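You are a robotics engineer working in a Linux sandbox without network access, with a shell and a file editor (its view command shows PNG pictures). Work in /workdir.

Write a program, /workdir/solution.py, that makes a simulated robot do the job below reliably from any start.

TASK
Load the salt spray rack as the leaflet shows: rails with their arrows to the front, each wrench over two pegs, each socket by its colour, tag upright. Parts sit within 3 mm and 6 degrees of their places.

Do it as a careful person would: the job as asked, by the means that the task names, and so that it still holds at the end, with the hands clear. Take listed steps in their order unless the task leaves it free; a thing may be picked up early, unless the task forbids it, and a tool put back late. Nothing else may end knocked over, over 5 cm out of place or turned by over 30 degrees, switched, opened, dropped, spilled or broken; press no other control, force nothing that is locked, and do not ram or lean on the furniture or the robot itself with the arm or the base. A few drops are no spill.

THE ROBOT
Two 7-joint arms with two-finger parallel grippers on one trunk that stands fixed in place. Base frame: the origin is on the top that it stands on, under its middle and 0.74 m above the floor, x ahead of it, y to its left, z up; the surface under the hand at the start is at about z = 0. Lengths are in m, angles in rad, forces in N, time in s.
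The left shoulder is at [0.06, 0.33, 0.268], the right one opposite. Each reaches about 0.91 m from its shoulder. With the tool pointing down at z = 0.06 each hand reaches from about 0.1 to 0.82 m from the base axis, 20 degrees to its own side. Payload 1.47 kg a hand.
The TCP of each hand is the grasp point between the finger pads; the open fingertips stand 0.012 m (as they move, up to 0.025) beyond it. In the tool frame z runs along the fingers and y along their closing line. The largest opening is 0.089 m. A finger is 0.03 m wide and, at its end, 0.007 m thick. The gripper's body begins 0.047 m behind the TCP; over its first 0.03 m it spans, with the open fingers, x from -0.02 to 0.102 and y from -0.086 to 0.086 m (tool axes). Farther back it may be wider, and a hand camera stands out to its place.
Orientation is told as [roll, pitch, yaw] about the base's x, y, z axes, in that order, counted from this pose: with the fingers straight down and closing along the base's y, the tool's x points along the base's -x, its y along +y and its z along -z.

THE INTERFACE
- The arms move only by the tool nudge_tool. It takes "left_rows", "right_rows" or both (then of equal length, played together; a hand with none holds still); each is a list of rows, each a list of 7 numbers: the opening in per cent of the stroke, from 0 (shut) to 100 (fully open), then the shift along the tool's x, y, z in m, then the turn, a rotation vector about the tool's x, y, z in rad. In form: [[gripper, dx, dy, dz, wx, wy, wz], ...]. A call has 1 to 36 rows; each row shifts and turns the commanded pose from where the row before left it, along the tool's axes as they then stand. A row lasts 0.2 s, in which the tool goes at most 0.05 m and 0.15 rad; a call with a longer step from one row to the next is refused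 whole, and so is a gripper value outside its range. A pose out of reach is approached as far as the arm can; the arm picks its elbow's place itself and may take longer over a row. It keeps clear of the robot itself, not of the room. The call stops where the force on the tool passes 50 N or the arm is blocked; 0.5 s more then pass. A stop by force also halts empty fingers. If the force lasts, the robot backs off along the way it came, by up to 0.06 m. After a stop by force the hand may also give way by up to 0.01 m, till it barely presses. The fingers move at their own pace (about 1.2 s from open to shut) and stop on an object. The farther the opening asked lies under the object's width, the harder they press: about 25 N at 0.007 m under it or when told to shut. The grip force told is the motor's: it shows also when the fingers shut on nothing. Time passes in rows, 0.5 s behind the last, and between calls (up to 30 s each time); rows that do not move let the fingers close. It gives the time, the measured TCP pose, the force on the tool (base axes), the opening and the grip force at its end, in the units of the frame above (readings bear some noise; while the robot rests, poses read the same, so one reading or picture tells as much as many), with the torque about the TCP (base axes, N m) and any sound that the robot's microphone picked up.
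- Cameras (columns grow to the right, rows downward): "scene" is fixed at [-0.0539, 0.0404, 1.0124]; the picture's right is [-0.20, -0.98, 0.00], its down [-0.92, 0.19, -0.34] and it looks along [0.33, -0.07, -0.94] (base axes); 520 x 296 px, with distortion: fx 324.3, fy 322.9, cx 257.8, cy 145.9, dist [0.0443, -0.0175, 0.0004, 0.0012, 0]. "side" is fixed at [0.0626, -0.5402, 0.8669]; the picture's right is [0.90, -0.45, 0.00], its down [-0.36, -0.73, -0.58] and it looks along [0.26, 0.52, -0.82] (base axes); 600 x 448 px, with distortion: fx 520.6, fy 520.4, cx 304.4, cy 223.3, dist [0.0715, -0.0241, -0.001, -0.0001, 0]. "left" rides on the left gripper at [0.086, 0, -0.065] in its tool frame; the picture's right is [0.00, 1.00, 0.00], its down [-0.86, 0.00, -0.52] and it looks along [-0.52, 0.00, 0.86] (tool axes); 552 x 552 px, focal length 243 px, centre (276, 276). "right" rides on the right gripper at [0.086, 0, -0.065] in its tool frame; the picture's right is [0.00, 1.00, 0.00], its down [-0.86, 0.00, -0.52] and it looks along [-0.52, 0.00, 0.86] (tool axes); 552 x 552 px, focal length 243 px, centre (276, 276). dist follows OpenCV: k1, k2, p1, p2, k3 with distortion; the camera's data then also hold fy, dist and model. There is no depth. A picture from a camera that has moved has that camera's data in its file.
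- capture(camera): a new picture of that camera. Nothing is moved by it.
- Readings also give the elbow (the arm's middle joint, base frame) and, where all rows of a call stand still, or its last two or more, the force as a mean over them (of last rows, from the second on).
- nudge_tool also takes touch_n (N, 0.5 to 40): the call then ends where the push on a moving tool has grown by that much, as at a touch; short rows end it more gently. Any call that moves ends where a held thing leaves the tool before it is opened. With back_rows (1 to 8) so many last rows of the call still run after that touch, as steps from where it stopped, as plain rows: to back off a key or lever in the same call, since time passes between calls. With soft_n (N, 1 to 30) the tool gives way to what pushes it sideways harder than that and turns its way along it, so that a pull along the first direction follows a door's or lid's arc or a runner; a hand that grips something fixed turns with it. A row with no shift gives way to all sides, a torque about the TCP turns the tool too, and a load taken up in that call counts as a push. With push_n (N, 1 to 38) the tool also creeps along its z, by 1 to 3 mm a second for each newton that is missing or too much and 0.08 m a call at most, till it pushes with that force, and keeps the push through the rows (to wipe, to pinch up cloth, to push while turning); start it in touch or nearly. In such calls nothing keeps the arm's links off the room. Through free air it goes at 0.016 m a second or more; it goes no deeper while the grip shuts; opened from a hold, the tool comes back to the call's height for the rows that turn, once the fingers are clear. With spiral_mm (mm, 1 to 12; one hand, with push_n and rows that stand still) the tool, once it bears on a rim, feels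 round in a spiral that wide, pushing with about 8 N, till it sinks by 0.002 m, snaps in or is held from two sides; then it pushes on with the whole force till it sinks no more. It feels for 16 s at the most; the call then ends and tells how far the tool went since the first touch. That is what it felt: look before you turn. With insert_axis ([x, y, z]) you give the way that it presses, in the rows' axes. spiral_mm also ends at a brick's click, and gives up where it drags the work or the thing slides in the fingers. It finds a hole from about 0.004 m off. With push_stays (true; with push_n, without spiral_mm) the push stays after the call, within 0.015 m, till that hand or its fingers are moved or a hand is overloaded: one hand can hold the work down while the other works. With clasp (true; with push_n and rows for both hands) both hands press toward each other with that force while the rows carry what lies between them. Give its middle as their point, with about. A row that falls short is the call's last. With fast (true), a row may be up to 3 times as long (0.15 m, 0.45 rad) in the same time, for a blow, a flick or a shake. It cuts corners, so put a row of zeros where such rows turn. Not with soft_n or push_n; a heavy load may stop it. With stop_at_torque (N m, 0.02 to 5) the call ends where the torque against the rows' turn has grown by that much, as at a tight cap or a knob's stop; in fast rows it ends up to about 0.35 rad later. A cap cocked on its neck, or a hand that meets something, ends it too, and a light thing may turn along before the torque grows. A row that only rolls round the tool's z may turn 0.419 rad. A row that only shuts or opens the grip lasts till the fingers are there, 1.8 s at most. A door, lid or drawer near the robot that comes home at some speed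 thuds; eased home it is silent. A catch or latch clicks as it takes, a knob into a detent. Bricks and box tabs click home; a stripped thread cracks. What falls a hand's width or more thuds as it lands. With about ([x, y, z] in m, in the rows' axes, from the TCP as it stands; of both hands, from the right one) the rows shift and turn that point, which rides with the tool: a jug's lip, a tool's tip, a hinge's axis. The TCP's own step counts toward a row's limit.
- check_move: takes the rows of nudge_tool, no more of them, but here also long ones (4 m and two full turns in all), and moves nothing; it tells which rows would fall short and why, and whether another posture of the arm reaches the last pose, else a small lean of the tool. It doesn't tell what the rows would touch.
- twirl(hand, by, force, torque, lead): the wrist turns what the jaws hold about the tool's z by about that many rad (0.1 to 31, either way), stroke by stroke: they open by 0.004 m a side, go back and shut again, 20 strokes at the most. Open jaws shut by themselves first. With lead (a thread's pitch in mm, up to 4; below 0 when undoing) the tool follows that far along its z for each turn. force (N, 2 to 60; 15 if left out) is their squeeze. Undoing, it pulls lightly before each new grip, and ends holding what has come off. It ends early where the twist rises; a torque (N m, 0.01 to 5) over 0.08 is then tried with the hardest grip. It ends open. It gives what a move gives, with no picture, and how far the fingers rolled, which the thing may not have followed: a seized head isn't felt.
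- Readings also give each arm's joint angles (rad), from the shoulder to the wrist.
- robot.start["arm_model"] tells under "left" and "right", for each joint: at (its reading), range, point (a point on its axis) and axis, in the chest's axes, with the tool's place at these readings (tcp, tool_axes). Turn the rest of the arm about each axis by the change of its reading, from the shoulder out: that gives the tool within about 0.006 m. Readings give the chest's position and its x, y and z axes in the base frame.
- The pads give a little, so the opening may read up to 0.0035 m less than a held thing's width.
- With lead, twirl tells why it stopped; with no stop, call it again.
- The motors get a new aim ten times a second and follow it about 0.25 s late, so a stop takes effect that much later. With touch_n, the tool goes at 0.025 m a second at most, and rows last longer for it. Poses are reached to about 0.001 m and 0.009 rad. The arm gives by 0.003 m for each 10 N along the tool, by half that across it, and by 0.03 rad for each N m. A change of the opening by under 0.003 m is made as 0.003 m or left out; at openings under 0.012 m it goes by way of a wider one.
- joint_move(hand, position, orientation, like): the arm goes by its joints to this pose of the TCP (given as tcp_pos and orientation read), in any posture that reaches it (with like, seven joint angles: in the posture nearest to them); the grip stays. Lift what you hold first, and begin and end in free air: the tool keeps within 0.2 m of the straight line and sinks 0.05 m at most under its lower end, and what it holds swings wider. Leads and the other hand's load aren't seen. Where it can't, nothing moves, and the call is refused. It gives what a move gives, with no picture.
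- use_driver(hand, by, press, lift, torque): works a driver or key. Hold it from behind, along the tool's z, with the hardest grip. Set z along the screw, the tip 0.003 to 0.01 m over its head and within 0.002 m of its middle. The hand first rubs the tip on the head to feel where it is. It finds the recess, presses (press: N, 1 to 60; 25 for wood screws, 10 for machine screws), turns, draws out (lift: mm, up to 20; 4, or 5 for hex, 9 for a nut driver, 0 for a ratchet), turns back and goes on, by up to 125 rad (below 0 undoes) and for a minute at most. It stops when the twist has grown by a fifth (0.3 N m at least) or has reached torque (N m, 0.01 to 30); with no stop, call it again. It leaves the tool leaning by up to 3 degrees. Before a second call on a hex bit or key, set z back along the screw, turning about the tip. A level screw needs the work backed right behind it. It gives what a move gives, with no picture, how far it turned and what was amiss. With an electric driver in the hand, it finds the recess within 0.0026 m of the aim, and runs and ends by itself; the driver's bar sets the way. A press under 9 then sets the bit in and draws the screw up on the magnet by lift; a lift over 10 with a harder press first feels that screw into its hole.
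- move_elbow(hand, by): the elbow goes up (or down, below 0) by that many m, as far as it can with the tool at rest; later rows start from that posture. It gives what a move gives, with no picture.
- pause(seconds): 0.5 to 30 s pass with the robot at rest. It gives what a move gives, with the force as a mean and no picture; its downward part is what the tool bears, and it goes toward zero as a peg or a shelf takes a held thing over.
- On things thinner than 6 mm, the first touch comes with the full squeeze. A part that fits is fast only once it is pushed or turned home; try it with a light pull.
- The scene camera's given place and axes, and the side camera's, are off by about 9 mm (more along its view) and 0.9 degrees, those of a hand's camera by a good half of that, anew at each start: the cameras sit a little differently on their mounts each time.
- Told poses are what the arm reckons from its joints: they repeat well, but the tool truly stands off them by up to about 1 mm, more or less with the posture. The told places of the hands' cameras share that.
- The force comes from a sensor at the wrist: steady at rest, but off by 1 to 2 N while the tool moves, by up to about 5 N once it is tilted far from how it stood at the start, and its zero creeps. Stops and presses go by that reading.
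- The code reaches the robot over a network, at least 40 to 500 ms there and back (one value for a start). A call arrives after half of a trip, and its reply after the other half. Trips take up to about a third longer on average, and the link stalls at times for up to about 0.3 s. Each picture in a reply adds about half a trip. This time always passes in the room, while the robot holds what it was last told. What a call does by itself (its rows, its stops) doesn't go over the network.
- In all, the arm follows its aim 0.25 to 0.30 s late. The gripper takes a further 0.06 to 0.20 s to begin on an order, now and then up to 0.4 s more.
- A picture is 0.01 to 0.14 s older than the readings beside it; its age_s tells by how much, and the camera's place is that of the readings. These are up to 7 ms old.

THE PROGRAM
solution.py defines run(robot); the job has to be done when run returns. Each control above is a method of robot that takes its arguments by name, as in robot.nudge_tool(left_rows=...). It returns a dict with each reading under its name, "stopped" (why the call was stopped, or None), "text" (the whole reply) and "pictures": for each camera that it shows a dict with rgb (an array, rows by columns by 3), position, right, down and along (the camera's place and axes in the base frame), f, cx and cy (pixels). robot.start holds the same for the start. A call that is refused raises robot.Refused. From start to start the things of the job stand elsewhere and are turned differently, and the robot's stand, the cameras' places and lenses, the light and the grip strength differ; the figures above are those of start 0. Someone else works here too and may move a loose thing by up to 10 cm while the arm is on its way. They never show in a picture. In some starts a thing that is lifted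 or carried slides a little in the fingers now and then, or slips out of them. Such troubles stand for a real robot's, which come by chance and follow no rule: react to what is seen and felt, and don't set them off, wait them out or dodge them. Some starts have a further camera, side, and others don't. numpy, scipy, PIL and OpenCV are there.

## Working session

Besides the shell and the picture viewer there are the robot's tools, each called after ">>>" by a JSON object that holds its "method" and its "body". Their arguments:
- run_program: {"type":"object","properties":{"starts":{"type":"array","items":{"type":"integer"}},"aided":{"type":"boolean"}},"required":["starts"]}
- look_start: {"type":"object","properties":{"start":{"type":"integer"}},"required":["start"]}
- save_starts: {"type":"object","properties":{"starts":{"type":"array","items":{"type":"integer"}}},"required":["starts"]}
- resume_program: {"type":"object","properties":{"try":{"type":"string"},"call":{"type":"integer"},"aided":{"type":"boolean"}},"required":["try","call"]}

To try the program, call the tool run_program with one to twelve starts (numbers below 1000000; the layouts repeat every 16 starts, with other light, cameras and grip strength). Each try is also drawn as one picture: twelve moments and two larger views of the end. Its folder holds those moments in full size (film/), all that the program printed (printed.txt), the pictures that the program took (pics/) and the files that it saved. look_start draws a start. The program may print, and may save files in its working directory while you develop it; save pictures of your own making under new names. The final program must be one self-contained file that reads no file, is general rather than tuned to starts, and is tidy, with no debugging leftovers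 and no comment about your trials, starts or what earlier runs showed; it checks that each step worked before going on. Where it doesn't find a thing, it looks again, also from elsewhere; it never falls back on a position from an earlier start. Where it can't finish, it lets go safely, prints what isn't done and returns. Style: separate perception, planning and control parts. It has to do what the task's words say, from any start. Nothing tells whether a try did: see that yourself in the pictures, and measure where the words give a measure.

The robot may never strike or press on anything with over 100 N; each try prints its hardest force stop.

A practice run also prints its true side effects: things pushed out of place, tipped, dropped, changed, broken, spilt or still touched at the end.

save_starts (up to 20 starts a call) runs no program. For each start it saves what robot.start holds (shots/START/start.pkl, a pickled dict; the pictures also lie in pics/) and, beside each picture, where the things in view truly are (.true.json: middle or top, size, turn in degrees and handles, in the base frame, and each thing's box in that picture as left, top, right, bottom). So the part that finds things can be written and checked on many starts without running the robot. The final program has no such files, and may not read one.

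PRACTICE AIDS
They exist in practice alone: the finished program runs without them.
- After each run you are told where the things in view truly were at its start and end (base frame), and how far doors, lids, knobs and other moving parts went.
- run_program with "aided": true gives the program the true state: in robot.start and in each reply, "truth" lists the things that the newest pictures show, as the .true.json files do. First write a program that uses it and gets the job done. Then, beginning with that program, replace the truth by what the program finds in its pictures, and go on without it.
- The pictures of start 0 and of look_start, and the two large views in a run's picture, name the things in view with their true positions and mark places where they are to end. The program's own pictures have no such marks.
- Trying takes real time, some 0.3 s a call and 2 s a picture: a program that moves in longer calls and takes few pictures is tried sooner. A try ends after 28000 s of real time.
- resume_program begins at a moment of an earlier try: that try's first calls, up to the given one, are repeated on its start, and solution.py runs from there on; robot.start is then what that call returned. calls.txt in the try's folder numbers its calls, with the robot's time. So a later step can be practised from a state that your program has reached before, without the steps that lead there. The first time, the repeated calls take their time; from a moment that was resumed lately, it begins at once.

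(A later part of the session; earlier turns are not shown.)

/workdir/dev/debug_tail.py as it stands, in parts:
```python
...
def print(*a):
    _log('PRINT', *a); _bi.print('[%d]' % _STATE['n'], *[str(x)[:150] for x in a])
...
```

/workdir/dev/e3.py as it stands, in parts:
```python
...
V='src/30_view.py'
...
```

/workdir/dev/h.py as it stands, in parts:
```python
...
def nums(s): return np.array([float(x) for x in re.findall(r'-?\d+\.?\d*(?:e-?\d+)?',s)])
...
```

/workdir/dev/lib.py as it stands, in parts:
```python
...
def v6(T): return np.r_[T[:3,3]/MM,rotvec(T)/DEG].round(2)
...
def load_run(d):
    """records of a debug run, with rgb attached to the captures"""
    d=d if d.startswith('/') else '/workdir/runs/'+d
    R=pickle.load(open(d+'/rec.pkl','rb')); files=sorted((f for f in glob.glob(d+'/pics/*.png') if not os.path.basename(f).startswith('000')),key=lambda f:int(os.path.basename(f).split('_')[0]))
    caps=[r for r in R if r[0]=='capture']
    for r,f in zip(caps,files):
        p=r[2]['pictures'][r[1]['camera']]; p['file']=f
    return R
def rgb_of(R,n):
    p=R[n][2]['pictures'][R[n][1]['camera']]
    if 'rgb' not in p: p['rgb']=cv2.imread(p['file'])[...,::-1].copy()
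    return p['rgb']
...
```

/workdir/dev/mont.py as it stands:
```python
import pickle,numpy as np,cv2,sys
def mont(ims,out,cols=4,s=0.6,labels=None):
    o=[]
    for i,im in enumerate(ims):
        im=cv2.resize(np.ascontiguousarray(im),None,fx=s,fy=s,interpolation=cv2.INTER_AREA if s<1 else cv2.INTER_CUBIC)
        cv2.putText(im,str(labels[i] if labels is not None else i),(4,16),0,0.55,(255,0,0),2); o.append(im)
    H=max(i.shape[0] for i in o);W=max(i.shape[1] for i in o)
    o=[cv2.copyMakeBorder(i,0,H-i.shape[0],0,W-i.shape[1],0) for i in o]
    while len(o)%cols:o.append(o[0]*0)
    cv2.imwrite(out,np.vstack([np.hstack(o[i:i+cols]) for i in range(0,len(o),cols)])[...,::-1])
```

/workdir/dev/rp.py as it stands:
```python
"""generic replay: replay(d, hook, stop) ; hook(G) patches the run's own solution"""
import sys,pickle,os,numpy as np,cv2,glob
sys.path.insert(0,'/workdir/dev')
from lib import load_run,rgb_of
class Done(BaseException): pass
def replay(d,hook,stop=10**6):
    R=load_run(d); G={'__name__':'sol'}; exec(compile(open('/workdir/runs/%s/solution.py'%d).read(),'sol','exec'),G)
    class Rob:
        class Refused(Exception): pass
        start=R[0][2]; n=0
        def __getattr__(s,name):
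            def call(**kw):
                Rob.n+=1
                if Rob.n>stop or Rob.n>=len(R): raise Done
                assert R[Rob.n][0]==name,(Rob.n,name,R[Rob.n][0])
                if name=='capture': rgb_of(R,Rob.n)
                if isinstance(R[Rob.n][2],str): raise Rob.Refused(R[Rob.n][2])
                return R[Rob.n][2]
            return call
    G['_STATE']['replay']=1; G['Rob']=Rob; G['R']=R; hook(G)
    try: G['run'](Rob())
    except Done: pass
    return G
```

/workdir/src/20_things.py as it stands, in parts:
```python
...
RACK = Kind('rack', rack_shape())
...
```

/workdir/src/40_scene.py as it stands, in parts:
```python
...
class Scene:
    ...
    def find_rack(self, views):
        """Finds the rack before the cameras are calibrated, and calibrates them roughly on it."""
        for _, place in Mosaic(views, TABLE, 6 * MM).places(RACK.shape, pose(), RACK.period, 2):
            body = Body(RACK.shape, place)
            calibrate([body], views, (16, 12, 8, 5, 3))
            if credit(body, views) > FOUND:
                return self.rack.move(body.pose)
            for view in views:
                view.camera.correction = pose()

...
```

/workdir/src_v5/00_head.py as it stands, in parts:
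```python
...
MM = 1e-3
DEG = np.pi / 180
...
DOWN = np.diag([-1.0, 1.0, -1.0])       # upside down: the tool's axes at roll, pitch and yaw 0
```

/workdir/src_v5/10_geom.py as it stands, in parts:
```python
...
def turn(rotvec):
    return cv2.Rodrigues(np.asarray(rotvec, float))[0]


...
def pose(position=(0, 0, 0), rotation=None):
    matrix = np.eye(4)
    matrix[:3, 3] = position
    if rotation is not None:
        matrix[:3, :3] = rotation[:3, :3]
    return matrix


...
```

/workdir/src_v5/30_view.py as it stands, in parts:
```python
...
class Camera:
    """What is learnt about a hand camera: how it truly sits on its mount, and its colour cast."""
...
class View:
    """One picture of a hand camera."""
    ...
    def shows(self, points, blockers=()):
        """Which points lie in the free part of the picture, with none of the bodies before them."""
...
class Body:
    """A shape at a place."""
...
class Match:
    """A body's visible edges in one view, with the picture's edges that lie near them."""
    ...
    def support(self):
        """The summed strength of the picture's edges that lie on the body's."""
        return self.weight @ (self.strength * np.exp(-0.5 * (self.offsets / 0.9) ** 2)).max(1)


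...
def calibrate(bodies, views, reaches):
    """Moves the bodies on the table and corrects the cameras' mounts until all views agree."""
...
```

```bash
cd /workdir; cat src/60_arm.py; cat src/50_plan.py
```

```text
# ======================================================================================
# Control 1: one arm
# ======================================================================================

class Trouble(Exception):
    """Something has not worked out; the step is to be tried anew."""


class Arm:
    def __init__(self, robot, side):
        self.robot, self.side, self.reach, self.camera = robot, side, Reach(side), Camera()
        self.opening = STROKE           # as asked; it is 0 while the hand holds a part
        self.read(robot.start)

    def read(self, reply, aim=None):
        """Takes the readings from a reply, and gives the reason why its call was stopped, if any.

        Rows go on from the pose that was last aimed at, which the measured one only comes near to.
        """
        position, orientation, self.gap, self.joints = (
            reply[f'{self.side}_{name}'] for name in ('tcp_pos', 'orientation', 'finger_gap', 'joint angles'))
        self.tool = pose(position, Rotation.from_euler('xyz', orientation).as_matrix() @ DOWN)
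        miss = np.inf if aim is None or reply.get('stopped') else distance(aim, self.tool)
        self.aim = between(aim, self.tool, 0.25 if miss < 1.7 * MM else 0.8) if miss < 8 * MM else self.tool
        return reply.get('stopped')

    @property
    def holds(self):
        return self.opening == 0 and self.gap > 1.2 * MM

    def row(self, here, there):
        step = inverse(here) @ there
        return [float(value) for value in (100 * min(self.opening / STROKE, 1), *step[:3, 3], *rotvec(step))]

    def nudge(self, stations, **guards):
        rows = [*map(self.row, [self.aim, *stations], stations)]
        reply = self.robot.nudge_tool(**{f'{self.side}_rows': rows}, **guards)
        return self.read(reply, None if 'push_n' in guards else stations[-1])

    def try_path(self, path, stride=0.045, **guards):
        """Moves the tool through the poses, and gives the reason if it was stopped on the way."""
        stations = []
        for here, there in zip([self.aim, *path], path):
            count = int(max(distance(here, there) / stride, angle_of(inverse(here) @ there) / 0.135)) + 1
            stations += [between(here, there, (k + 1) / count) for k in range(count)]
        stations += [stations[-1]] * 2
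        for first in range(0, len(stations), 36):
            stopped = self.nudge(stations[first:first + 36], **guards)
            if self.opening == 0 and not self.holds:
                raise Trouble(f'the part has slipped out of the {self.side} hand')
            if stopped:
                return stopped

    def feel_down(self):
        """Presses the held part down on the rim that it has met, and feels round until it goes in."""
        self.try_path([self.aim], push_n=8, spiral_mm=4, insert_axis=[*map(float, -self.aim[2, :3])])

    def follow(self, path, stride=0.045, **guards):
        if stopped := self.try_path(path, stride, **guards):
            raise Trouble(f'the {self.side} hand was stopped: {stopped}')

    def rise(self, height, stride):
        self.follow([raised(self.aim, height)], stride)

    def open_to(self, opening):
        self.opening = opening
        self.nudge([self.aim])

    def can_follow(self, path):
        stations = [self.aim, *path[::len(path) // 30 + 1], path[-1]]
        try:
            reply = self.robot.check_move(**{f'{self.side}_rows': [*map(self.row, stations, stations[1:])]})
        except self.robot.Refused:
            return True
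        return 'fall short' not in reply['text']

    @property
    def askew(self):
        """Whether the elbow has wandered far out of the upright plane through shoulder and hand."""
        return abs(self.joints[2]) > 0.9 or abs(self.joints[4]) > 0.9

    def straighten(self, position, twist):
        """Goes through free air to a pose with the tool upright, and puts the elbow up in its plane."""
        _, azimuth = self.reach.polar(position)
        like = [-self.reach.sign * azimuth, -0.4, 0, 2.1, 0, 1.45, self.reach.sign * twist]
        try:
            self.read(self.robot.joint_move(hand=self.side, position=[*map(float, position)], like=[*map(float, like)],
                                            orientation=[0, 0, float(wrap(azimuth + np.pi + twist))]))
        except self.robot.Refused:
            self.follow(self.reach.arc(self.aim, self.reach.tool(position, azimuth, twist)))

    def look(self):
        picture = self.robot.capture(camera=self.side)['pictures'][self.side]
        return View(picture, self.camera, self.tool, self.gap)


# ======================================================================================
# Planning: arm postures, grasps and routes
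# ======================================================================================

HOVER = 0.08                            # the hand looks from this far over a grasp, and arrives there
RELAY = 7                               # the cost of setting a part down on its way
DRAG = 0.04                             # how far a part is drawn out of a corner
TIGHT, FAR = 1.1 * MM, 0.04             # the least room that the hand needs, and the most that counts


class Reach:
    """What one arm can do. Its twist is the roll of the wrist: 0 with the camera on the far side."""

    def __init__(self, side):
        self.sign = 1 if side == 'left' else -1
        self.shoulder = np.array([0.06, 0.33 * self.sign, 0.268])
        self.barred = []                # poses that have proved to be of no use

    def polar(self, point):
        x, y = point[:2] - self.shoulder[:2]
        return np.hypot(x, y), np.arctan2(y, x)

    def point(self, radius, azimuth, height):
        return np.array([*self.shoulder[:2] + radius * np.array([np.cos(azimuth), np.sin(azimuth)]), height])

    def posture(self, tool):
        """The wrist's azimuth, its twist, and the tool's lean in the axes of its yaw."""
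        lean = unit(np.cross(-Z, tool[:3, 2])) * angle_between(-Z, tool[:3, 2])
        yaw = yaw_of(turn(-lean) @ tool[:3, :3] @ DOWN)
        _, azimuth = self.polar(apply(tool, (0, 0, -0.247)))
        return azimuth, wrap(yaw - azimuth - np.pi), turn((0, 0, -yaw)) @ lean

    def tool(self, position, azimuth, twist, lean=(0, 0, 0)):
        yaw = azimuth + np.pi + twist
        return tool_pose(position, yaw, turn((0, 0, yaw)) @ lean)

    def strain(self, tool):
        """The cost of the posture at that pose, which grows toward the arm's limits."""
        azimuth, twist, _ = self.posture(tool)
        outward = np.array([np.cos(azimuth), np.sin(azimuth), 0])
        wrist = apply(tool, (0, 0, -0.247)) - 0.076 * unit(outward - (outward @ tool[:3, 2]) * tool[:3, 2])
        span = np.linalg.norm(wrist - self.shoulder)
        forearm = np.linspace(self.shoulder, apply(tool, (0, 0, -0.247)), 12)[:, :2]
        margins = np.array([(span - 0.115) / 0.07, (0.632 - span) / 0.04, (2.85 - abs(twist)) / 0.6,
                            (2.3 - abs(azimuth)) / 0.3, ((wrist - self.shoulder) @ outward - 0.103) / 0.03,
                            (np.linalg.norm(forearm - MAST, axis=1).min() - 0.12) / 0.05,
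                            (np.linalg.norm(forearm - self.shoulder[:2] * (1, -1), axis=1).min() - 0.19) / 0.08])
        if margins.min() < 0 or any(distance(tool, other) < 0.02 and angle_of(inverse(tool) @ other) < 0.2
                                    for other in self.barred):
            return np.inf
        return 0.05 * abs(twist) + 4 * (span < 0.165) + 2 * (np.clip(1 - margins, 0, 1) ** 2).sum()

    def arc(self, a, b):
        """Poses on the way from a to b: round the shoulder, and twisting within the wrist's range."""
        ends = [np.hstack([*self.polar(tool[:3, 3]), tool[2, 3], *self.posture(tool)]) for tool in (a, b)]
        radius, azimuth, height, wrist_azimuth, twist, *lean = ends[1] - ends[0]
        length = np.linalg.norm([radius, azimuth * max(ends[0][0], ends[1][0]), height])
        count = int(max(length / 0.042, np.hypot(wrist_azimuth + twist, np.linalg.norm(lean)) / 0.135)) + 1
        return [self.tool(self.point(*mix[:3]), mix[3], mix[4], mix[5:]) for mix in np.linspace(*ends, count + 1)[1:]]


def cloud_of(points):
    return np.ascontiguousarray(points.T, np.float32)


def room(cloud, frame, boxes):
    """The least distance from the boxes, set in a frame, to the points in the cloud's columns."""
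    frame, boxes = np.float32(inverse(frame)), np.float32(boxes)[..., None]
    local = frame[:3, :3] @ cloud + frame[:3, 3:]
    local = local.compress(((local > boxes.min((0, 1)) - FAR) & (local < boxes.max((0, 1)) + FAR)).all(0), axis=1)
    outside = np.maximum(np.maximum(boxes[:, 0] - local, local - boxes[:, 1]), 0)
    return float(np.einsum('bkp,bkp->bp', outside, outside).min(initial=FAR ** 2)) ** 0.5


def lowest(frame, boxes):
    return frame[2, 3] + (boxes * frame[2, :3]).min(1).sum(1).min()


@dataclass(eq=False)
class Grasp:
    tool: np.ndarray                    # in the part's frame
    width: float                        # 0 if the fingertips only press on the part
    gap: float                          # the opening with which the fingers come and go
    cost: float = 0.0


@cache
def skin_of(kind):
    return cloud_of(kind.shape.skin[::2])


@cache
def grasps_of(kind):
    grasps = []
    for grip, sign, pitch in itertools.product(kind.grips, (1, -1), np.arange(0, 360, 15) * DEG):
        y, width = sign * np.array(grip.axis, float), grip.width * MM
        z = turn(y * pitch) @ (X if y[2] else -Z)
        centred = pose(np.multiply(grip.middle, MM), np.c_[np.cross(y, z), y, z])
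        for (rank, depth), offset in itertools.product(enumerate(grip.depths), grip.offsets):
            tool = centred @ pose((offset * MM, 0, depth * MM - fingertip(width)))
            if room(skin_of(kind), tool, hand_boxes(width + 6 * MM)) > 2 * MM:
                cost = grip.cost + 0.8 * rank + abs(offset) / 10
                grasps += [Grasp(tool, width, max(width + spare * MM, 13 * MM), cost + extra)
                           for spare, extra in ((13, 0), (6.5, 0.8))]
    return grasps


@lru_cache(20000)
def clears(kind, grasp, up):
    """Whether the open hand gets past the part itself as it comes and goes along `up`, in the tool's axes."""
    return all(room(skin_of(kind), grasp.tool @ pose(np.multiply(up, height)), hand_boxes(grasp.gap)) > 1.8 * MM
               for height in (7 * MM, 15 * MM, 30 * MM))


def awkwardness(tools):
    """The cost of each pose's lean; most of all, the fingers should close along a level line."""
    lean, slant = np.arccos(np.clip(-tools[..., 2, 2], -1, 1)), np.abs(tools[..., 2, 1])
    return np.where((lean < 63 * DEG) & (slant < 0.6), 3 * lean ** 2 + 10 * slant ** 2, np.inf)


@dataclass(eq=False)
class Move:
    """A part picked up and put down by one arm."""
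    reach: Reach
    part: Thing
    grasp: Grasp
    goal: np.ndarray
    cost: float
    final: bool = True                  # or is it only set down, to be taken anew?

    @property
    def pick(self):
        return self.part.pose @ self.grasp.tool

    @property
    def place(self):
        return self.goal @ self.grasp.tool


def cheapest(moves):
    return min((move for move in moves if move and move.cost < np.inf), key=lambda move: move.cost, default=None)


class Planner:
    """Plans for the scene as it stands, but for the part that is to be moved."""

    def __init__(self, scene, part=None):
        self.part, self.rack = part, scene.rack
        self.cloud = cloud_of(np.vstack([body.skin for body in (*scene.others(part), scene.surroundings)]))
        self.floor = min(0, apply(part.pose, part.shape.corners)[:, 2].min()) if part else 0
        self.costs = {}

    def cost(self, reach, tool, grasp):
        """The cost of coming down to that pose with the fingers open, and of closing them there in plain sight."""
        key = (reach.sign, grasp.gap, *(tool[:3].ravel() * 4000 + 0.37).astype(int))
        if key not in self.costs:
            boxes = np.vstack([hand_boxes(grasp.gap), finger_boxes(grasp.width)[:2]])
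            floor = lowest(tool, boxes) - self.floor
            cost = reach.strain(tool) + reach.strain(raised(tool, HOVER)) if floor > TIGHT else np.inf
            for height, wanted in ((0, 9 * MM), (HOVER / 2, 15 * MM), (HOVER, 20 * MM)):
                if cost < np.inf:
                    spare = min(room(self.cloud, raised(tool, height), boxes), floor + height)
                    cost += 5 * max(0, 1 - spare / wanted) ** 2 if spare > TIGHT else np.inf
            if cost < np.inf and ROBOT.shape.hides(raised(tool, -0.02)[None, :3, 3], apply(tool, LENS), 3 * MM)[0]:
                cost = np.inf
            self.costs[key] = cost
        clear = self.costs[key] < np.inf and clears(self.part.kind, grasp, tuple(tool[2, :3].round(2)))
        return self.costs[key] if clear else np.inf

    def best_move(self, start, goals, hands):
        """The cheapest move from a start to one of the (pose, cost) goals, by one of the (reach, pose, cost) hands."""
        if not goals:
            return None
        best, limit, grasps = None, np.inf, grasps_of(self.part.kind)
        tools, (ends, end_costs) = np.array([grasp.tool for grasp in grasps]), map(np.array, zip(*goals))
        bounds = ((awkwardness(start @ tools) + [grasp.cost for grasp in grasps])[:, None]
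                  + awkwardness(ends @ tools[:, None]) + end_costs)
        for index, (reach, now, extra) in itertools.product(np.argsort(bounds.min(1)), hands):
            if bounds[index].min() >= limit:
                break
            grasp, pick = grasps[index], start @ tools[index]
            so_far = extra + self.cost(reach, pick, grasp) + 0.25 * angle_of(inverse(now) @ pick) ** 0.5
            for end in np.argsort(bounds[index]):
                if (cost := so_far + bounds[index, end]) >= limit:
                    break
                place = ends[end] @ grasp.tool
                cost += self.cost(reach, place, grasp) + 0.1 * angle_of(inverse(pick) @ place)
                if cost < limit:
                    best, limit = Move(reach, self.part, grasp, ends[end], cost), cost
        return best

    def stops(self):
        """Poses in which the part can be set down for a while: near the rack, with much room around."""
        kind, clutter = self.part.kind, KDTree(self.cloud[:2].T)
        spots = np.array(list(itertools.product(np.arange(0.15, 0.6, 0.025), np.arange(-0.45, 0.55, 0.025))))
        worth = (np.minimum(clutter.query(spots)[0], kind.shape.radius + 0.06)
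                 - 0.08 * np.linalg.norm(spots - self.rack.pose[:2, 3], axis=1))
        stops, roll = [], flat_pose(0, 0, 0, 0 if kind.period else np.arctan2(*self.part.pose[2, :2]))
        for _ in range(4):
            spot = spots[worth.argmax()]
            worth[np.linalg.norm(spots - spot, axis=1) < 0.15] = -1
            stops += [flat_pose(*spot, 0, yaw) @ rest @ roll for rest in kind.rests([0])
                      for yaw in np.arange(8 if kind.period or abs(rest[2, 2]) < 0.99 else 1) * np.pi / 4]
        return [stop for stop in stops if clutter.query(apply(stop, kind.shape.skin[::9])[:, :2])[0].min() > 0.015]

    def set_down(self, stops, hands):
        if move := self.best_move(self.part.pose, stops, hands):
            move.final = False
        return move

    def aside(self, hands):
        """A move that takes the part out of the way, and leaves it as near to upright as it can."""
        return self.set_down([(stop, 4 * angle_between(stop[:3, 2], Z) ** 2) for stop in self.stops()], hands)

    def plan(self, goal, hands):
        """The part's move to its goal or, if there is no easy one, to a spot from where it can be taken on."""
        kind = self.part.kind
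        goals = [(goal @ flat_pose(0, 0, 0, yaw), 0 if kind.as_shown(yaw) else 3) for yaw in kind.turns]
        moves = [self.best_move(self.part.pose, goals, hands)]
        if not (moves[0] and moves[0].cost < 2 * RELAY) and self.aside(hands):
            for _ in range(3):
                goals = [(stop, RELAY + onward.cost) for stop in self.stops()
                         if (onward := self.best_move(stop, goals, hands))]
                moves.append(self.set_down(goals, hands))
                if any(moves):
                    break
        return cheapest(moves)

    def drag(self, hands):
        """A move in which the shut fingertips press on the part and draw it into the open, or tip it over."""
        part, skin, moves = self.part, self.part.skin[::2], []
        top = skin[np.linalg.norm((skin - part.middle)[:, :2], axis=1) < 15 * MM, 2].max() + 2 * MM
        beside = KDTree(self.cloud[:, self.cloud[2] > skin[:, 2].min() + 2.5 * MM].T)
        for heading in np.arange(0, 360, 15) * DEG:
            way = turn(heading * Z) @ X
            spare = np.array([beside.query(skin + length * way)[0].min() for length in np.linspace(0, DRAG, 9)])
            hindrance = (2000 * np.maximum(min(spare[0], 3 * MM) - spare, 0).sum() - 300 * min(spare[-1], 0.02)
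                         - 2 * abs(way @ part.pose[:3, 2]))
            for (reach, _, extra), quarter, lean, ahead in itertools.product(hands, range(4), (0, 0.4), (0, 6 * MM)):
                tool = tool_pose(part.middle, heading + quarter * np.pi / 2, lean * turn(reach.polar(part.middle)[1] * Z) @ Y)
                tips = apply(tool, [(x, y, fingertip(SHUT)) for x in (-0.015, 0.015) for y in (-0.008, 0.008)])
                tool = shifted(tool, (*part.middle[:2], top) + ahead * way - tips[tips[:, 2] < tips[:, 2].min() + MM].mean(0))
                grasp = Grasp(inverse(part.pose) @ tool, 0, SHUT)
                cost = sum(self.cost(reach, shifted(tool, share * DRAG * way), grasp) for share in (0, 0.5, 1))
                cost += hindrance + extra + 8 * lean + 300 * ahead
                moves.append(Move(reach, part, grasp, shifted(part.pose, DRAG * way), cost, False))
        return cheapest(moves)

    def route(self, reach, start, end, gap, held=None):
        """Poses from start to end that keep the hand, and the part that it holds, well clear of things."""
        def cost_of(tool):
            spare = room(self.cloud, tool, hand_boxes(gap))
            if held is not None:
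                corners = self.part.shape.corners
                spare = min(spare, room(self.cloud, tool @ held, np.array([(corners.min(0), corners.max(0))])))
            return min(0.02 * reach.strain(tool), 10) + 0.02 + (1 - spare / FAR) ** 2 + 30 * (spare < 5 * MM)

        best, limit = None, np.inf
        for height, detour in itertools.product((0, 0.14, 0.17, 0.21, 0.26, 0.32), (False, True)):
            stations = [raised(tool, max(0, height - tool[2, 3])) for tool in (start, end)]
            if detour:
                azimuth = np.mean([reach.polar(tool[:3, 3])[1] for tool in stations])
                middle = reach.point(0.33, azimuth, max(tool[2, 3] for tool in stations))
                stations[1:1] = [reach.tool(middle, azimuth, *reach.posture(tool)[1:]) for tool in stations]
            path = [stations[0], *(tool for a, b in zip(stations, stations[1:]) for tool in reach.arc(a, b))]
            cost = 3 * height + detour
            for tool in path:
                cost += cost_of(tool) if cost < limit else 0
            if cost < limit:
                best, limit = [*path, end], cost
        return best

    def vantage(self, reach, spot, height, twist):
        """A pose from where the hand's camera looks down on the spot, as near to the wish as is safe."""
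        radius, azimuth = reach.polar(spot)
        for rise, back in itertools.product((0, 0.05, 0.1, 0.16), (0, 0.05, 0.1, -0.05)):
            tool = reach.tool(reach.point(np.clip(radius, 0.29, 0.6) - back, azimuth, height + rise), azimuth, twist)
            tool = shifted(tool, -0.035 * tool[:3, 0])
            if reach.strain(tool) < 2.5 and room(self.cloud, tool, hand_boxes(STROKE)) > 0.03:
                return tool


def next_move(scene, step, parts, hands):
    """The best move for one of the step's parts. Loose parts that are in the way are moved aside first."""
    def aside(body, margin):
        gaps = {other: body.shape.clearance(apply(inverse(body.pose), other.skin)).min()
                for other in scene.loose_parts() if other.kind is not step.kind}
        moves = (Planner(scene, other).aside(hands) for other in sorted(gaps, key=gaps.get) if gaps[other] < margin)
        return next(filter(None, moves), None)

    goal = Body(step.kind.shape, scene.goal(step))
    return (aside(goal, 2 * MM) or cheapest(Planner(scene, part).plan(goal.pose, hands) for part in parts)
            or aside(parts[0], 0.03) or aside(goal, 0.04) or Planner(scene, parts[0]).drag(hands))
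```

```bash
cd /workdir; cat > dev/cal95.py <<'EOF'
import sys; sys.path.insert(0,'/workdir/dev')
from rp import *
d=sys.argv[1]; stop=int(sys.argv[2])
def hook(G):
    f=G['calibrate']
    def cal(bodies,views,reaches):
        f(bodies,views,reaches)
        cams={v.side:v.camera for v in views}
        print('calibrate',G['_STATE']['n'],reaches,{k:G['_v6'](c.correction) for k,c in cams.items()},G['_v6'](bodies[0].pose))
        print('   ',[(v.n,v.side[0],round(float(G['credit'](bodies[0],[v])),2),round(float(v.shows(bodies[0].skin).mean()),2)) for v in views])
        G['VV']=views; G['BB']=bodies
    G['calibrate']=cal
G=replay(d,hook,stop)
EOF
OMP_NUM_THREADS=1 python3 dev/cal95.py 022_start95 63
```

```text
calibrate 16 (16, 12, 8, 5, 3) {'left': array([ 1.14, -3.49, -0.95, -0.14,  0.45, -0.52])} [359.24  37.04  -0.     0.     0.    89.91]
    [(6, 'l', 0.66, 1.0), (8, 'l', 0.66, 0.68), (10, 'l', 0.66, 0.2), (12, 'l', 0.7, 0.55), (14, 'l', 0.69, 1.0), (16, 'l', 0.73, 0.47)]
calibrate 33 (12, 8, 5, 3, 2, 2) {'left': array([ 0.76, -3.61, -0.71, -0.14,  0.5 , -0.51]), 'right': array([ 1.8 ,  2.88,  7.49,  0.63, -0.45,  0.1 ])} [359.38  37.39   0.     0.     0.    89.96]
    [(6, 'l', 0.67, 1.0), (8, 'l', 0.64, 0.68), (10, 'l', 0.62, 0.2), (12, 'l', 0.68, 0.55), (14, 'l', 0.69, 1.0), (16, 'l', 0.72, 0.47), (18, 'l', 0.71, 0.95), (20, 'l', 0.74, 0.97), (22, 'l', 0.68, 0.93), (25, 'r', 0.0, 0.0), (27, 'r', 0.31, 0.71), (29, 'r', 0.44, 0.92), (31, 'r', 0.37, 0.96), (33, 'r', 0.22, 0.89)]
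calibrate 46 (16, 12, 8, 5, 3) {'left': array([ 0.36, -3.  , -0.27, -0.04,  0.57, -0.52])} [359.14  37.12   0.     0.     0.    89.97]
    [(36, 'l', 0.68, 1.0), (38, 'l', 0.66, 0.69), (40, 'l', 0.62, 0.32), (42, 'l', 0.7, 0.69), (44, 'l', 0.68, 1.0), (46, 'l', 0.69, 0.62)]
calibrate 63 (12, 8, 5, 3, 2, 2) {'left': array([ 0.34, -3.49, -0.45, -0.13,  0.56, -0.53]), 'right': array([ 0.71,  2.05, 16.06,  0.02, -0.03, -0.1 ])} [359.36  37.53   0.     0.     0.    90.01]
    [(36, 'l', 0.7, 1.0), (38, 'l', 0.62, 0.69), (40, 'l', 0.59, 0.32), (42, 'l', 0.67, 0.69), (44, 'l', 0.65, 1.0), (46, 'l', 0.71, 0.62), (48, 'l', 0.74, 0.95), (50, 'l', 0.73, 0.97), (52, 'l', 0.69, 0.93), (55, 'r', 0.0, 0.0), (57, 'r', 0.77, 0.63), (59, 'r', 0.78, 0.88), (61, 'r', 0.81, 0.93), (63, 'r', 0.78, 0.86)]
```

```bash
cd /workdir; grep -nE "plan|picked|lower|feel|let go|PRINT|hold|STOP|match rack" runs/022_start95/log.txt | sed -n 30,200p | cut -c1-170
```

```text
62:[125 326.7]    match rack 0.80 3 [ 0.02  0.02 -0.28  0.26  0.06  0.03]
63:[126 332.2]    path left STOP err [ 0.09 -0.46  4.44 -0.31 -0.   -0.27] gap 8.7
64:[126 332.2]    lower left 0.4
65:[130 337.7]    match rack 0.77 3 [ 0.01 -0.16 -0.29  0.15  0.09  0.  ]
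67:[130 337.7] let go blue wrench [-0.55 -0.01  0.25 -0.03  0.19 -0.14]
68:[130 337.7] plan gold wrench 1 final w10 cost 1.61 gap 23 lean 1/0 tw -1.9/-0.8 [0.334, -0.268, 0.04]
72:[133 344.4] plan gold wrench 1 final w10 cost 1.33 gap 23 lean 1/0 tw -1.9/-0.8 [0.333, -0.268, 0.039]
76:[139 355.8] picked gold wrench gap 9.9 [   0.59    0.4    22.72   -0.27 -179.84   -0.71]
77:[143 364.3]    hold True [-0.01 -0.29 -0.    0.    0.    0.1 ] 0.60
78:[143 364.3]    match rack 0.75 3 [-0.11 -0.   -0.28  0.23 -0.08 -0.03]
79:[145 369.1]    hold True [ 0.    0.25 -0.   -0.   -0.   -0.06] 0.73
80:[145 369.1]    match rack 0.74 3 [-0.21 -0.22 -0.14  0.26 -0.07  0.02]
81:[146 374.6]    path left STOP err [-0.31  0.58  3.5   0.09 -0.16  0.32] gap 9.9
82:[146 374.6]    lower left -0.5
83:[150 380.6]    match rack 0.74 3 [ 0.13  0.   -0.4   0.21 -0.11 -0.01]
85:[150 380.6] let go gold wrench [-0.23  0.5   0.23  0.37  0.08  0.25]
86:[150 380.6] plan black wrench 1 final w11 cost 1.73 gap 24 lean 1/0 tw -2.0/-0.9 [0.321, -0.149, 0.039]
90:[153 387.6] plan black wrench 1 final w11 cost 1.47 gap 24 lean 1/0 tw -2.0/-0.9 [0.321, -0.148, 0.041]
94:[159 399.3] picked black wrench gap 11.3 [  -0.06    0.42   22.96   -0.24 -179.83   -0.44]
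95:[163 407.9]    hold True [-0.02 -0.25 -0.01  0.   -0.    0.05] 0.67
96:[163 407.9]    match rack 0.73 3 [-0.11 -0.26 -0.07  0.16 -0.15 -0.03]
97:[165 412.8]    hold True [-0.55 -0.27  0.13 -0.   -0.12 -0.03] 0.78
98:[165 412.8]    match rack 0.74 3 [ 0.25  0.24 -0.27  0.24 -0.09 -0.02]
99:[166 417.8]    path left STOP err [-0.68  0.15  6.61 -0.57 -0.19  0.26] gap 11.3
100:[166 417.8]    lower left 2.6
102:[171 425.6]    match rack 0.75 3 [-0.36 -0.32 -0.24  0.14 -0.12 -0.02]
104:[171 425.6] let go black wrench [-0.28  0.01  0.5   0.05  0.58 -0.14]
105:[171 425.6] plan silver wrench 1 final w12 cost 1.63 gap 19 lean 0/0 tw -1.9/-0.9 [0.329, -0.228, 0.034]
109:[174 432.2] plan silver wrench 1 final w12 cost 1.55 gap 19 lean 1/0 tw -1.9/-0.9 [0.329, -0.228, 0.032]
113:[180 443.4] picked silver wrench gap 12.0 [   0.42    0.6    16.29   -0.04 -179.67   -0.39]
114:[184 451.8]    hold True [-0.62 -0.23 -0.76 -0.   -0.2   0.06] 0.61
115:[184 451.8]    match rack 0.71 3 [-0.15  0.15 -0.45  0.2   0.   -0.02]
116:[186 456.6]    hold True [ 0.22 -0.46  0.58  0.    0.13 -0.05] 0.67
117:[186 456.6]    match rack 0.68 3 [ 0.   -0.02 -0.42  0.22  0.04 -0.04]
118:[187 461.7]    path left STOP err [ 0.68 -0.29  4.47  0.03 -0.01 -0.07] gap 12.0
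119:[187 461.7]    lower left 0.5
120:[191 467.5]    match rack 0.72 3 [ 0.09  0.05 -0.12  0.18 -0.03  0.02]
122:[191 467.5] let go silver wrench [-0.   -0.1  -0.32 -0.15 -0.27 -0.1 ]
123:[191 467.5] plan silver socket 1 final w25 cost 0.99 gap 38 lean 15/15 tw -0.1/0.5 [0.228, 0.276, 0.042]
129:[194 474.0] plan silver socket 1 final w25 cost 0.80 gap 38 lean 15/15 tw -0.0/0.5 [0.228, 0.276, 0.042]
133:[200 485.6] picked silver socket gap 23.7 [  6.55  -0.25  41.46 149.68 -84.09 -19.73]
134:[204 494.1]    hold True [-0.01 -0.17 -0.01  0.    0.    0.  ] 0.63
135:[204 494.1]    match rack 0.74 3 [ 0.23  0.41 -0.58  0.24  0.2   0.05]
136:[206 498.7]    hold True [-0.35 -0.05 -0.14  0.   -0.04 -0.02] 0.73
137:[206 498.7]    match rack 0.73 3 [ 0.2  -0.29 -0.19  0.26  0.22  0.01]
138:[207 504.7]    path left STOP err [ 0.26 -0.06  4.37 -0.19 -0.14 -0.01] gap 23.7
139:[207 504.7]    lower left 0.4
140:[211 510.3]    match rack 0.74 3 [-0.4   0.11 -0.69  0.26  0.15 -0.01]
142:[211 510.3] let go silver socket [ -0.58  -0.28   0.03  -0.41   0.59 -63.35]
143:[211 510.3] plan black socket 1 final w25 cost 0.36 gap 38 lean 0/0 tw -0.2/-0.0 [0.283, 0.217, 0.043]
149:[214 516.6] plan black socket 1 final w25 cost 0.23 gap 38 lean 1/0 tw -0.2/-0.0 [0.284, 0.217, 0.043]
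153:[220 528.2] picked black socket gap 23.7 [ -0.8   -0.02  42.41 172.76 -49.45  -0.5 ]
154:[224 535.9]    hold True [ 0.   -0.27  0.    0.   -0.   -0.01] 0.68
155:[224 535.9]    match rack 0.69 3 [ 0.7   0.14 -1.04  0.37  0.08  0.07]
156:[226 540.6]    hold True [ 0.    0.33  0.    0.   -0.   -0.01] 0.70
157:[226 540.6]    match rack 0.66 3 [-0.15 -0.41 -0.83  0.18  0.07  0.09]
158:[227 544.1]    path left STOP err [ 0.48  0.06 22.72 -0.06 -0.03  0.24] gap 23.7
159:[227 544.1]    lower left 18.7
161:[232 554.6]    match rack 0.68 3 [-0.01  0.12 -0.82  0.42  0.14 -0.04]
163:[232 554.6] let go black socket [  -0.32   -0.5     0.02    0.09    0.17 -117.52]
164:[232 554.6] plan gold socket 1 final w25 cost 0.79 gap 38 lean 16/15 tw -0.2/-0.1 [0.229, 0.217, 0.043]
170:[235 560.7] plan gold socket 1 final w25 cost 0.66 gap 38 lean 15/15 tw -0.2/-0.1 [0.228, 0.218, 0.042]
173:[237 565.4] PRINT Trying again: the gold socket is no longer where it was.
176:[248 593.4] plan gold socket 1 final w25 cost 0.99 gap 38 lean 15/15 tw -0.1/-0.1 [0.185, 0.182, 0.042]
182:[251 608.6] plan gold socket 1 final w25 cost 0.65 gap 38 lean 15/15 tw -0.1/-0.1 [0.184, 0.183, 0.042]
186:[257 620.2] picked gold socket gap 25.5 [   6.04   -0.21   41.89   39.92 -160.37   -5.28]
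187:[261 627.6]    hold True [ 0.    0.06  0.   -0.   -0.    0.02] 0.72
188:[261 627.6]    match rack 0.76 3 [ 0.12 -0.6  -0.66  0.26  0.15  0.  ]
189:[263 632.1]    hold True [ 0.15 -0.02  0.65 -0.   -0.1   0.05] 0.64
190:[263 632.1]    match rack 0.68 3 [-0.13 -0.21 -0.9   0.19  0.25  0.02]
191:[264 635.2]    path left STOP err [ 0.52 -0.79 23.52  0.21  0.12 -0.04] gap 25.5
192:[264 635.2]    lower left 19.5
193:[265 637.5]    path left STOP err [ 0.5  -0.2  18.12  0.21  0.12 -0.04] gap 25.5
195:[266 656.0]    feel [ -4.1    3.7  -20.4   -1.04  -0.22  -1.99]
197:[270 662.0]    match rack 0.75 3 [-0.88  0.33 -0.51  0.15  0.16 -0.33]
200:[274 671.6] let go gold socket [ 0.61  1.14  0.28 -0.12  0.01  2.35]
201:[274 671.6] plan blue socket 1 final w25 cost 1.04 gap 38 lean 15/15 tw -0.7/-0.1 [0.292, 0.268, 0.042]
207:[277 691.8] plan blue socket 1 final w25 cost 0.70 gap 38 lean 15/15 tw -0.7/-0.1 [0.292, 0.268, 0.042]
211:[283 703.4] picked blue socket gap 23.7 [   5.41   -0.11   42.33  117.67 -120.76  -15.91]
212:[287 710.8]    hold True [ 0.01 -0.3   0.01 -0.   -0.   -0.  ] 0.72
213:[287 710.8]    match rack 0.77 3 [ 0.13 -0.34 -0.22  0.16  0.11 -0.04]
214:[289 715.4]    hold True [ 0.01  0.41  0.01  0.   -0.   -0.01] 0.66
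215:[289 715.4]    match rack 0.74 3 [-0.2   0.05 -0.73  0.32  0.23 -0.05]
216:[290 718.8]    path left STOP err [-0.07 -0.53 23.46 -0.05 -0.14  0.12] gap 23.7
217:[290 718.8]    lower left 19.5
218:[291 720.5]    path left STOP err [ 0.    0.1  19.36 -0.05 -0.14  0.12] gap 23.7
219:[292 726.5] STOPPED nudge_tool stopped in row 3 (left hand): it sank and bears again, or is held from two sides; the commanded pose is now the measured one [('left_wr
220:[292 726.5]    path left STOP err [ -1.4    3.2  -19.9   -0.53  -0.1   -0.07] gap 23.7
221:[292 726.5]    feel [ -1.4    3.2  -19.9   -0.53  -0.1   -0.07]
222:[296 732.1]    match rack 0.78 3 [ 0.21 -0.21 -0.46  0.17  0.15  0.05]
224:[296 732.1] let go blue socket [  0.8    0.51  -0.25  -0.04   0.04 -56.82]
225:[296 732.1] plan tag 1 final w4 cost 0.48 gap 17 lean 0/0 tw -1.9/-0.6 [0.41, 0.382, 0.052]
227:[299 738.0] plan tag 1 final w4 cost 0.29 gap 17 lean 0/0 tw -1.9/-0.6 [0.41, 0.382, 0.052]
231:[305 749.3] picked tag gap 3.9 [   0.23   -0.26   45.92   -0.1  -179.89   -0.36]
233:[310 758.5]    hold True [ 0.    0.32  0.   -0.    0.   -0.01] 0.79
234:[310 758.5]    match rack 0.73 3 [-0.32  0.87 -0.79  0.11  0.14  0.15]
235:[312 764.1]    hold True [-0.   -0.16 -0.   -0.   -0.   -0.01] 0.79
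236:[312 764.1]    match rack 0.66 3 [ 0.45 -0.28 -0.36  0.12  0.03 -0.13]
237:[313 768.8]    path left STOP err [0.36 0.37 4.15 0.   0.14 0.25] gap 3.9
238:[313 768.8]    lower left 0.2
239:[317 774.4]    match rack 0.76 3 [-0.13  0.15 -0.51  0.16  0.13  0.05]
241:[317 774.4] let go tag [ 0.26 -0.27 -0.   -0.14  0.02  0.02]
242:[317 774.4] plan tube 1 final w30 cost 0.30 gap 43 lean 0/0 tw -1.9/-0.1 [0.44, 0.46, 0.071]
244:[320 782.5] plan tube 1 final w30 cost 0.30 gap 43 lean 0/0 tw -1.9/-0.1 [0.441, 0.46, 0.071]
248:[326 794.0] picked tube gap 29.7 [  -0.09    0.26   70.33  127.39 -127.07    0.06]
249:[330 802.4]    hold True [-0.   -0.45 -0.    0.    0.   -0.  ] 0.71
250:[330 802.4]    match rack 0.76 3 [ 0.2  -0.67  0.15  0.26  0.12 -0.02]
251:[332 807.3]    hold True [ 0.    0.01  0.   -0.    0.   -0.  ] 0.71
252:[332 807.3]    match rack 0.81 3 [ 0.13 -0.18 -0.1   0.23 -0.03 -0.01]
253:[333 812.8]    path left STOP err [-0.24  0.31  3.41  0.03  0.07  0.09] gap 29.7
254:[333 812.8]    lower left -0.6
255:[337 818.3]    match rack 0.81 3 [ 0.12 -0.    0.02  0.23  0.08 -0.  ]
257:[337 818.3] let go tube [ -0.35  -0.26  -0.27  -0.27   0.19 -45.  ]
258:[337 818.3] plan funnel 1 final w56 cost 1.00 gap 69 lean 15/15 tw 1.2/0.6 [0.091, 0.095, 0.052]
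260:[340 824.3] plan funnel 1 final w56 cost 0.88 gap 69 lean 15/15 tw 1.2/0.6 [0.091, 0.095, 0.051]
264:[346 836.6] picked funnel gap 54.5 [  10.58   -0.79   50.54 -178.03   -0.02   23.08]
265:[350 844.1]    hold True [ 0.01  0.13  0.01 -0.   -0.   -0.01] 0.71
266:[350 844.1]    match rack 0.82 3 [-0.39 -0.   -0.57  0.12  0.21  0.02]
267:[352 849.0]    hold True [-0.01  0.03 -0.02 -0.    0.    0.07] 0.67
268:[352 849.0]    match rack 0.81 3 [ 0.31  0.12 -0.1   0.14  0.22  0.02]
269:[353 854.6]    path left STOP err [ 0.83 -0.98  2.71  0.05 -0.21  0.  ] gap 54.5
270:[353 854.6]    lower left -1.3
271:[357 860.0]    match rack 0.78 3 [-0.65 -1.01 -1.68 -0.17  0.56 -0.03]
273:[357 860.0] let go funnel [ -0.55  -0.63  -0.14  -0.12  -0.29 -90.  ]
287:[364 884.8] PRINT The rack is loaded.
```

```bash
cd /workdir; cat > dev/cal2.py <<'EOF'
import sys; sys.path.insert(0,'/workdir/dev')
from lib import *
def views_of(d,lo,hi):
    R=load_run(d); cams={'left':Camera(),'right':Camera()}; V=[]; last={}
    for n,(name,kw,rep) in enumerate(R[:hi+1]):
        if name=='capture':
            if n>=lo:
                side=kw['camera']; rgb_of(R,n); r=last
                tool=pose(r[side+'_tcp_pos'],Rotation.from_euler('xyz',r[side+'_orientation']).as_matrix()@DOWN)
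                v=View(rep['pictures'][side],cams[side],tool,r[side+'_finger_gap']); v.side=side; v.n=n; V.append(v)
        elif isinstance(rep,dict) and 'left_tcp_pos' in rep: last=rep
    return V,cams
def begin_of(d):
    import re
    l=[x for x in open('/workdir/runs/%s/log.txt'%d) if '] begin' in x][0]
    n=int(l[1:].split()[0]); nums=[float(x) for x in re.findall(r'-?\d+\.\d*',l.split('begin')[1])]
    T=lambda v: pose(np.array(v[:3])*MM,turn(np.array(v[3:])*DEG))
    return n,T(nums[:6]),T(nums[6:12]),T(nums[12:18])
if __name__=='__main__':
  for d in sys.argv[1:]:
    n,cl,cr,rack=begin_of(d); V,cams=views_of(d,n-28,n); f0=[v.focal for v in V]
    for s in (0.985,0.9925,1,1.0075,1.015):
        cams['left'].correction=cl; cams['right'].correction=cr; b=Body(RACK.shape,rack)
        for v,f in zip(V,f0): v.focal=f*s
        calibrate([b],V,(5,3,2,2))
        sup={k:np.sum([(m.support(),m.weight.sum()) for m in (Match(b,v,2) for v in V if v.side==k) if m.size],0) for k in cams}
        print(d,s,{k:(round(sup[k][0]/sup[k][1],3),v6(cams[k].correction)) for k in cams})
EOF
time OMP_NUM_THREADS=1 python3 dev/cal2.py 022_start95 022_start92 022_start93
```

```text
022_start95 0.985 {'left': (np.float64(0.645), array([ 1.19, -3.75,  2.35, -0.23,  0.37, -0.58])), 'right': (np.float64(0.759), array([ 0.13,  2.5 , 18.67,  0.14,  0.16, -0.1 ]))}
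022_start95 0.9925 {'left': (np.float64(0.678), array([ 0.72, -3.62,  0.99, -0.18,  0.47, -0.55])), 'right': (np.float64(0.782), array([ 0.41,  2.27, 17.36,  0.08,  0.07, -0.09]))}
022_start95 1 {'left': (np.float64(0.695), array([ 0.34, -3.49, -0.45, -0.13,  0.56, -0.53])), 'right': (np.float64(0.793), array([ 0.72,  2.05, 16.06,  0.03, -0.03, -0.1 ]))}
022_start95 1.0075 {'left': (np.float64(0.69), array([-0.  , -3.33, -1.91, -0.08,  0.63, -0.5 ])), 'right': (np.float64(0.785), array([ 0.97,  1.9 , 14.71, -0.02, -0.11, -0.1 ]))}
022_start95 1.015 {'left': (np.float64(0.67), array([-0.35, -3.04, -3.4 , -0.01,  0.71, -0.49])), 'right': (np.float64(0.763), array([ 1.22,  2.03, 13.26,  0.01, -0.17, -0.11]))}
022_start92 0.985 {'left': (np.float64(0.603), array([ 7.26, -0.75, 10.27, -0.11, -0.1 ,  0.11])), 'right': (np.float64(0.58), array([ 0.79,  0.42,  1.44, -0.58, -0.18,  0.03]))}
022_start92 0.9925 {'left': (np.float64(0.625), array([ 7.06, -0.5 ,  8.87, -0.04, -0.05,  0.11])), 'right': (np.float64(0.57), array([ 1.09,  0.47, -0.19, -0.57, -0.25,  0.02]))}
022_start92 1 {'left': (np.float64(0.634), array([ 6.9 , -0.31,  7.47,  0.02,  0.  ,  0.11])), 'right': (np.float64(0.558), array([ 1.27,  0.6 , -1.8 , -0.54, -0.3 ,  0.02]))}
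022_start92 1.0075 {'left': (np.float64(0.635), array([ 6.71, -0.13,  6.07,  0.07,  0.06,  0.11])), 'right': (np.float64(0.533), array([ 1.37,  1.1 , -3.4 , -0.43, -0.32, -0.04]))}
022_start92 1.015 {'left': (np.float64(0.626), array([6.49, 0.15, 4.47, 0.14, 0.11, 0.12])), 'right': (np.float64(0.528), array([ 1.72,  0.9 , -4.85, -0.47, -0.41, -0.05]))}
022_start93 0.985 {'left': (np.float64(0.697), array([ 4.59, -7.27, -4.06,  0.44,  0.09, -0.86])), 'right': (np.float64(0.688), array([ 4.48,  0.68,  1.44,  0.26, -0.02, -0.26]))}
022_start93 0.9925 {'left': (np.float64(0.722), array([ 4.27, -7.22, -5.45,  0.46,  0.16, -0.84])), 'right': (np.float64(0.708), array([ 4.83,  0.41, -0.05,  0.19, -0.11, -0.26]))}
022_start93 1 {'left': (np.float64(0.742), array([ 4.07, -7.13, -6.89,  0.49,  0.21, -0.83])), 'right': (np.float64(0.717), array([ 5.05,  0.46, -1.49,  0.2 , -0.17, -0.27]))}
022_start93 1.0075 {'left': (np.float64(0.745), array([ 3.94, -7.02, -8.36,  0.52,  0.24, -0.82])), 'right': (np.float64(0.712), array([ 5.39,  0.55, -3.01,  0.23, -0.25, -0.3 ]))}
022_start93 1.015 {'left': (np.float64(0.726), array([ 3.86, -6.75, -9.92,  0.59,  0.25, -0.81])), 'right': (np.float64(0.7), array([ 5.63,  0.73, -4.52,  0.27, -0.31, -0.31]))}
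real	0m14.886s
user	0m14.703s
sys	0m0.144s
```

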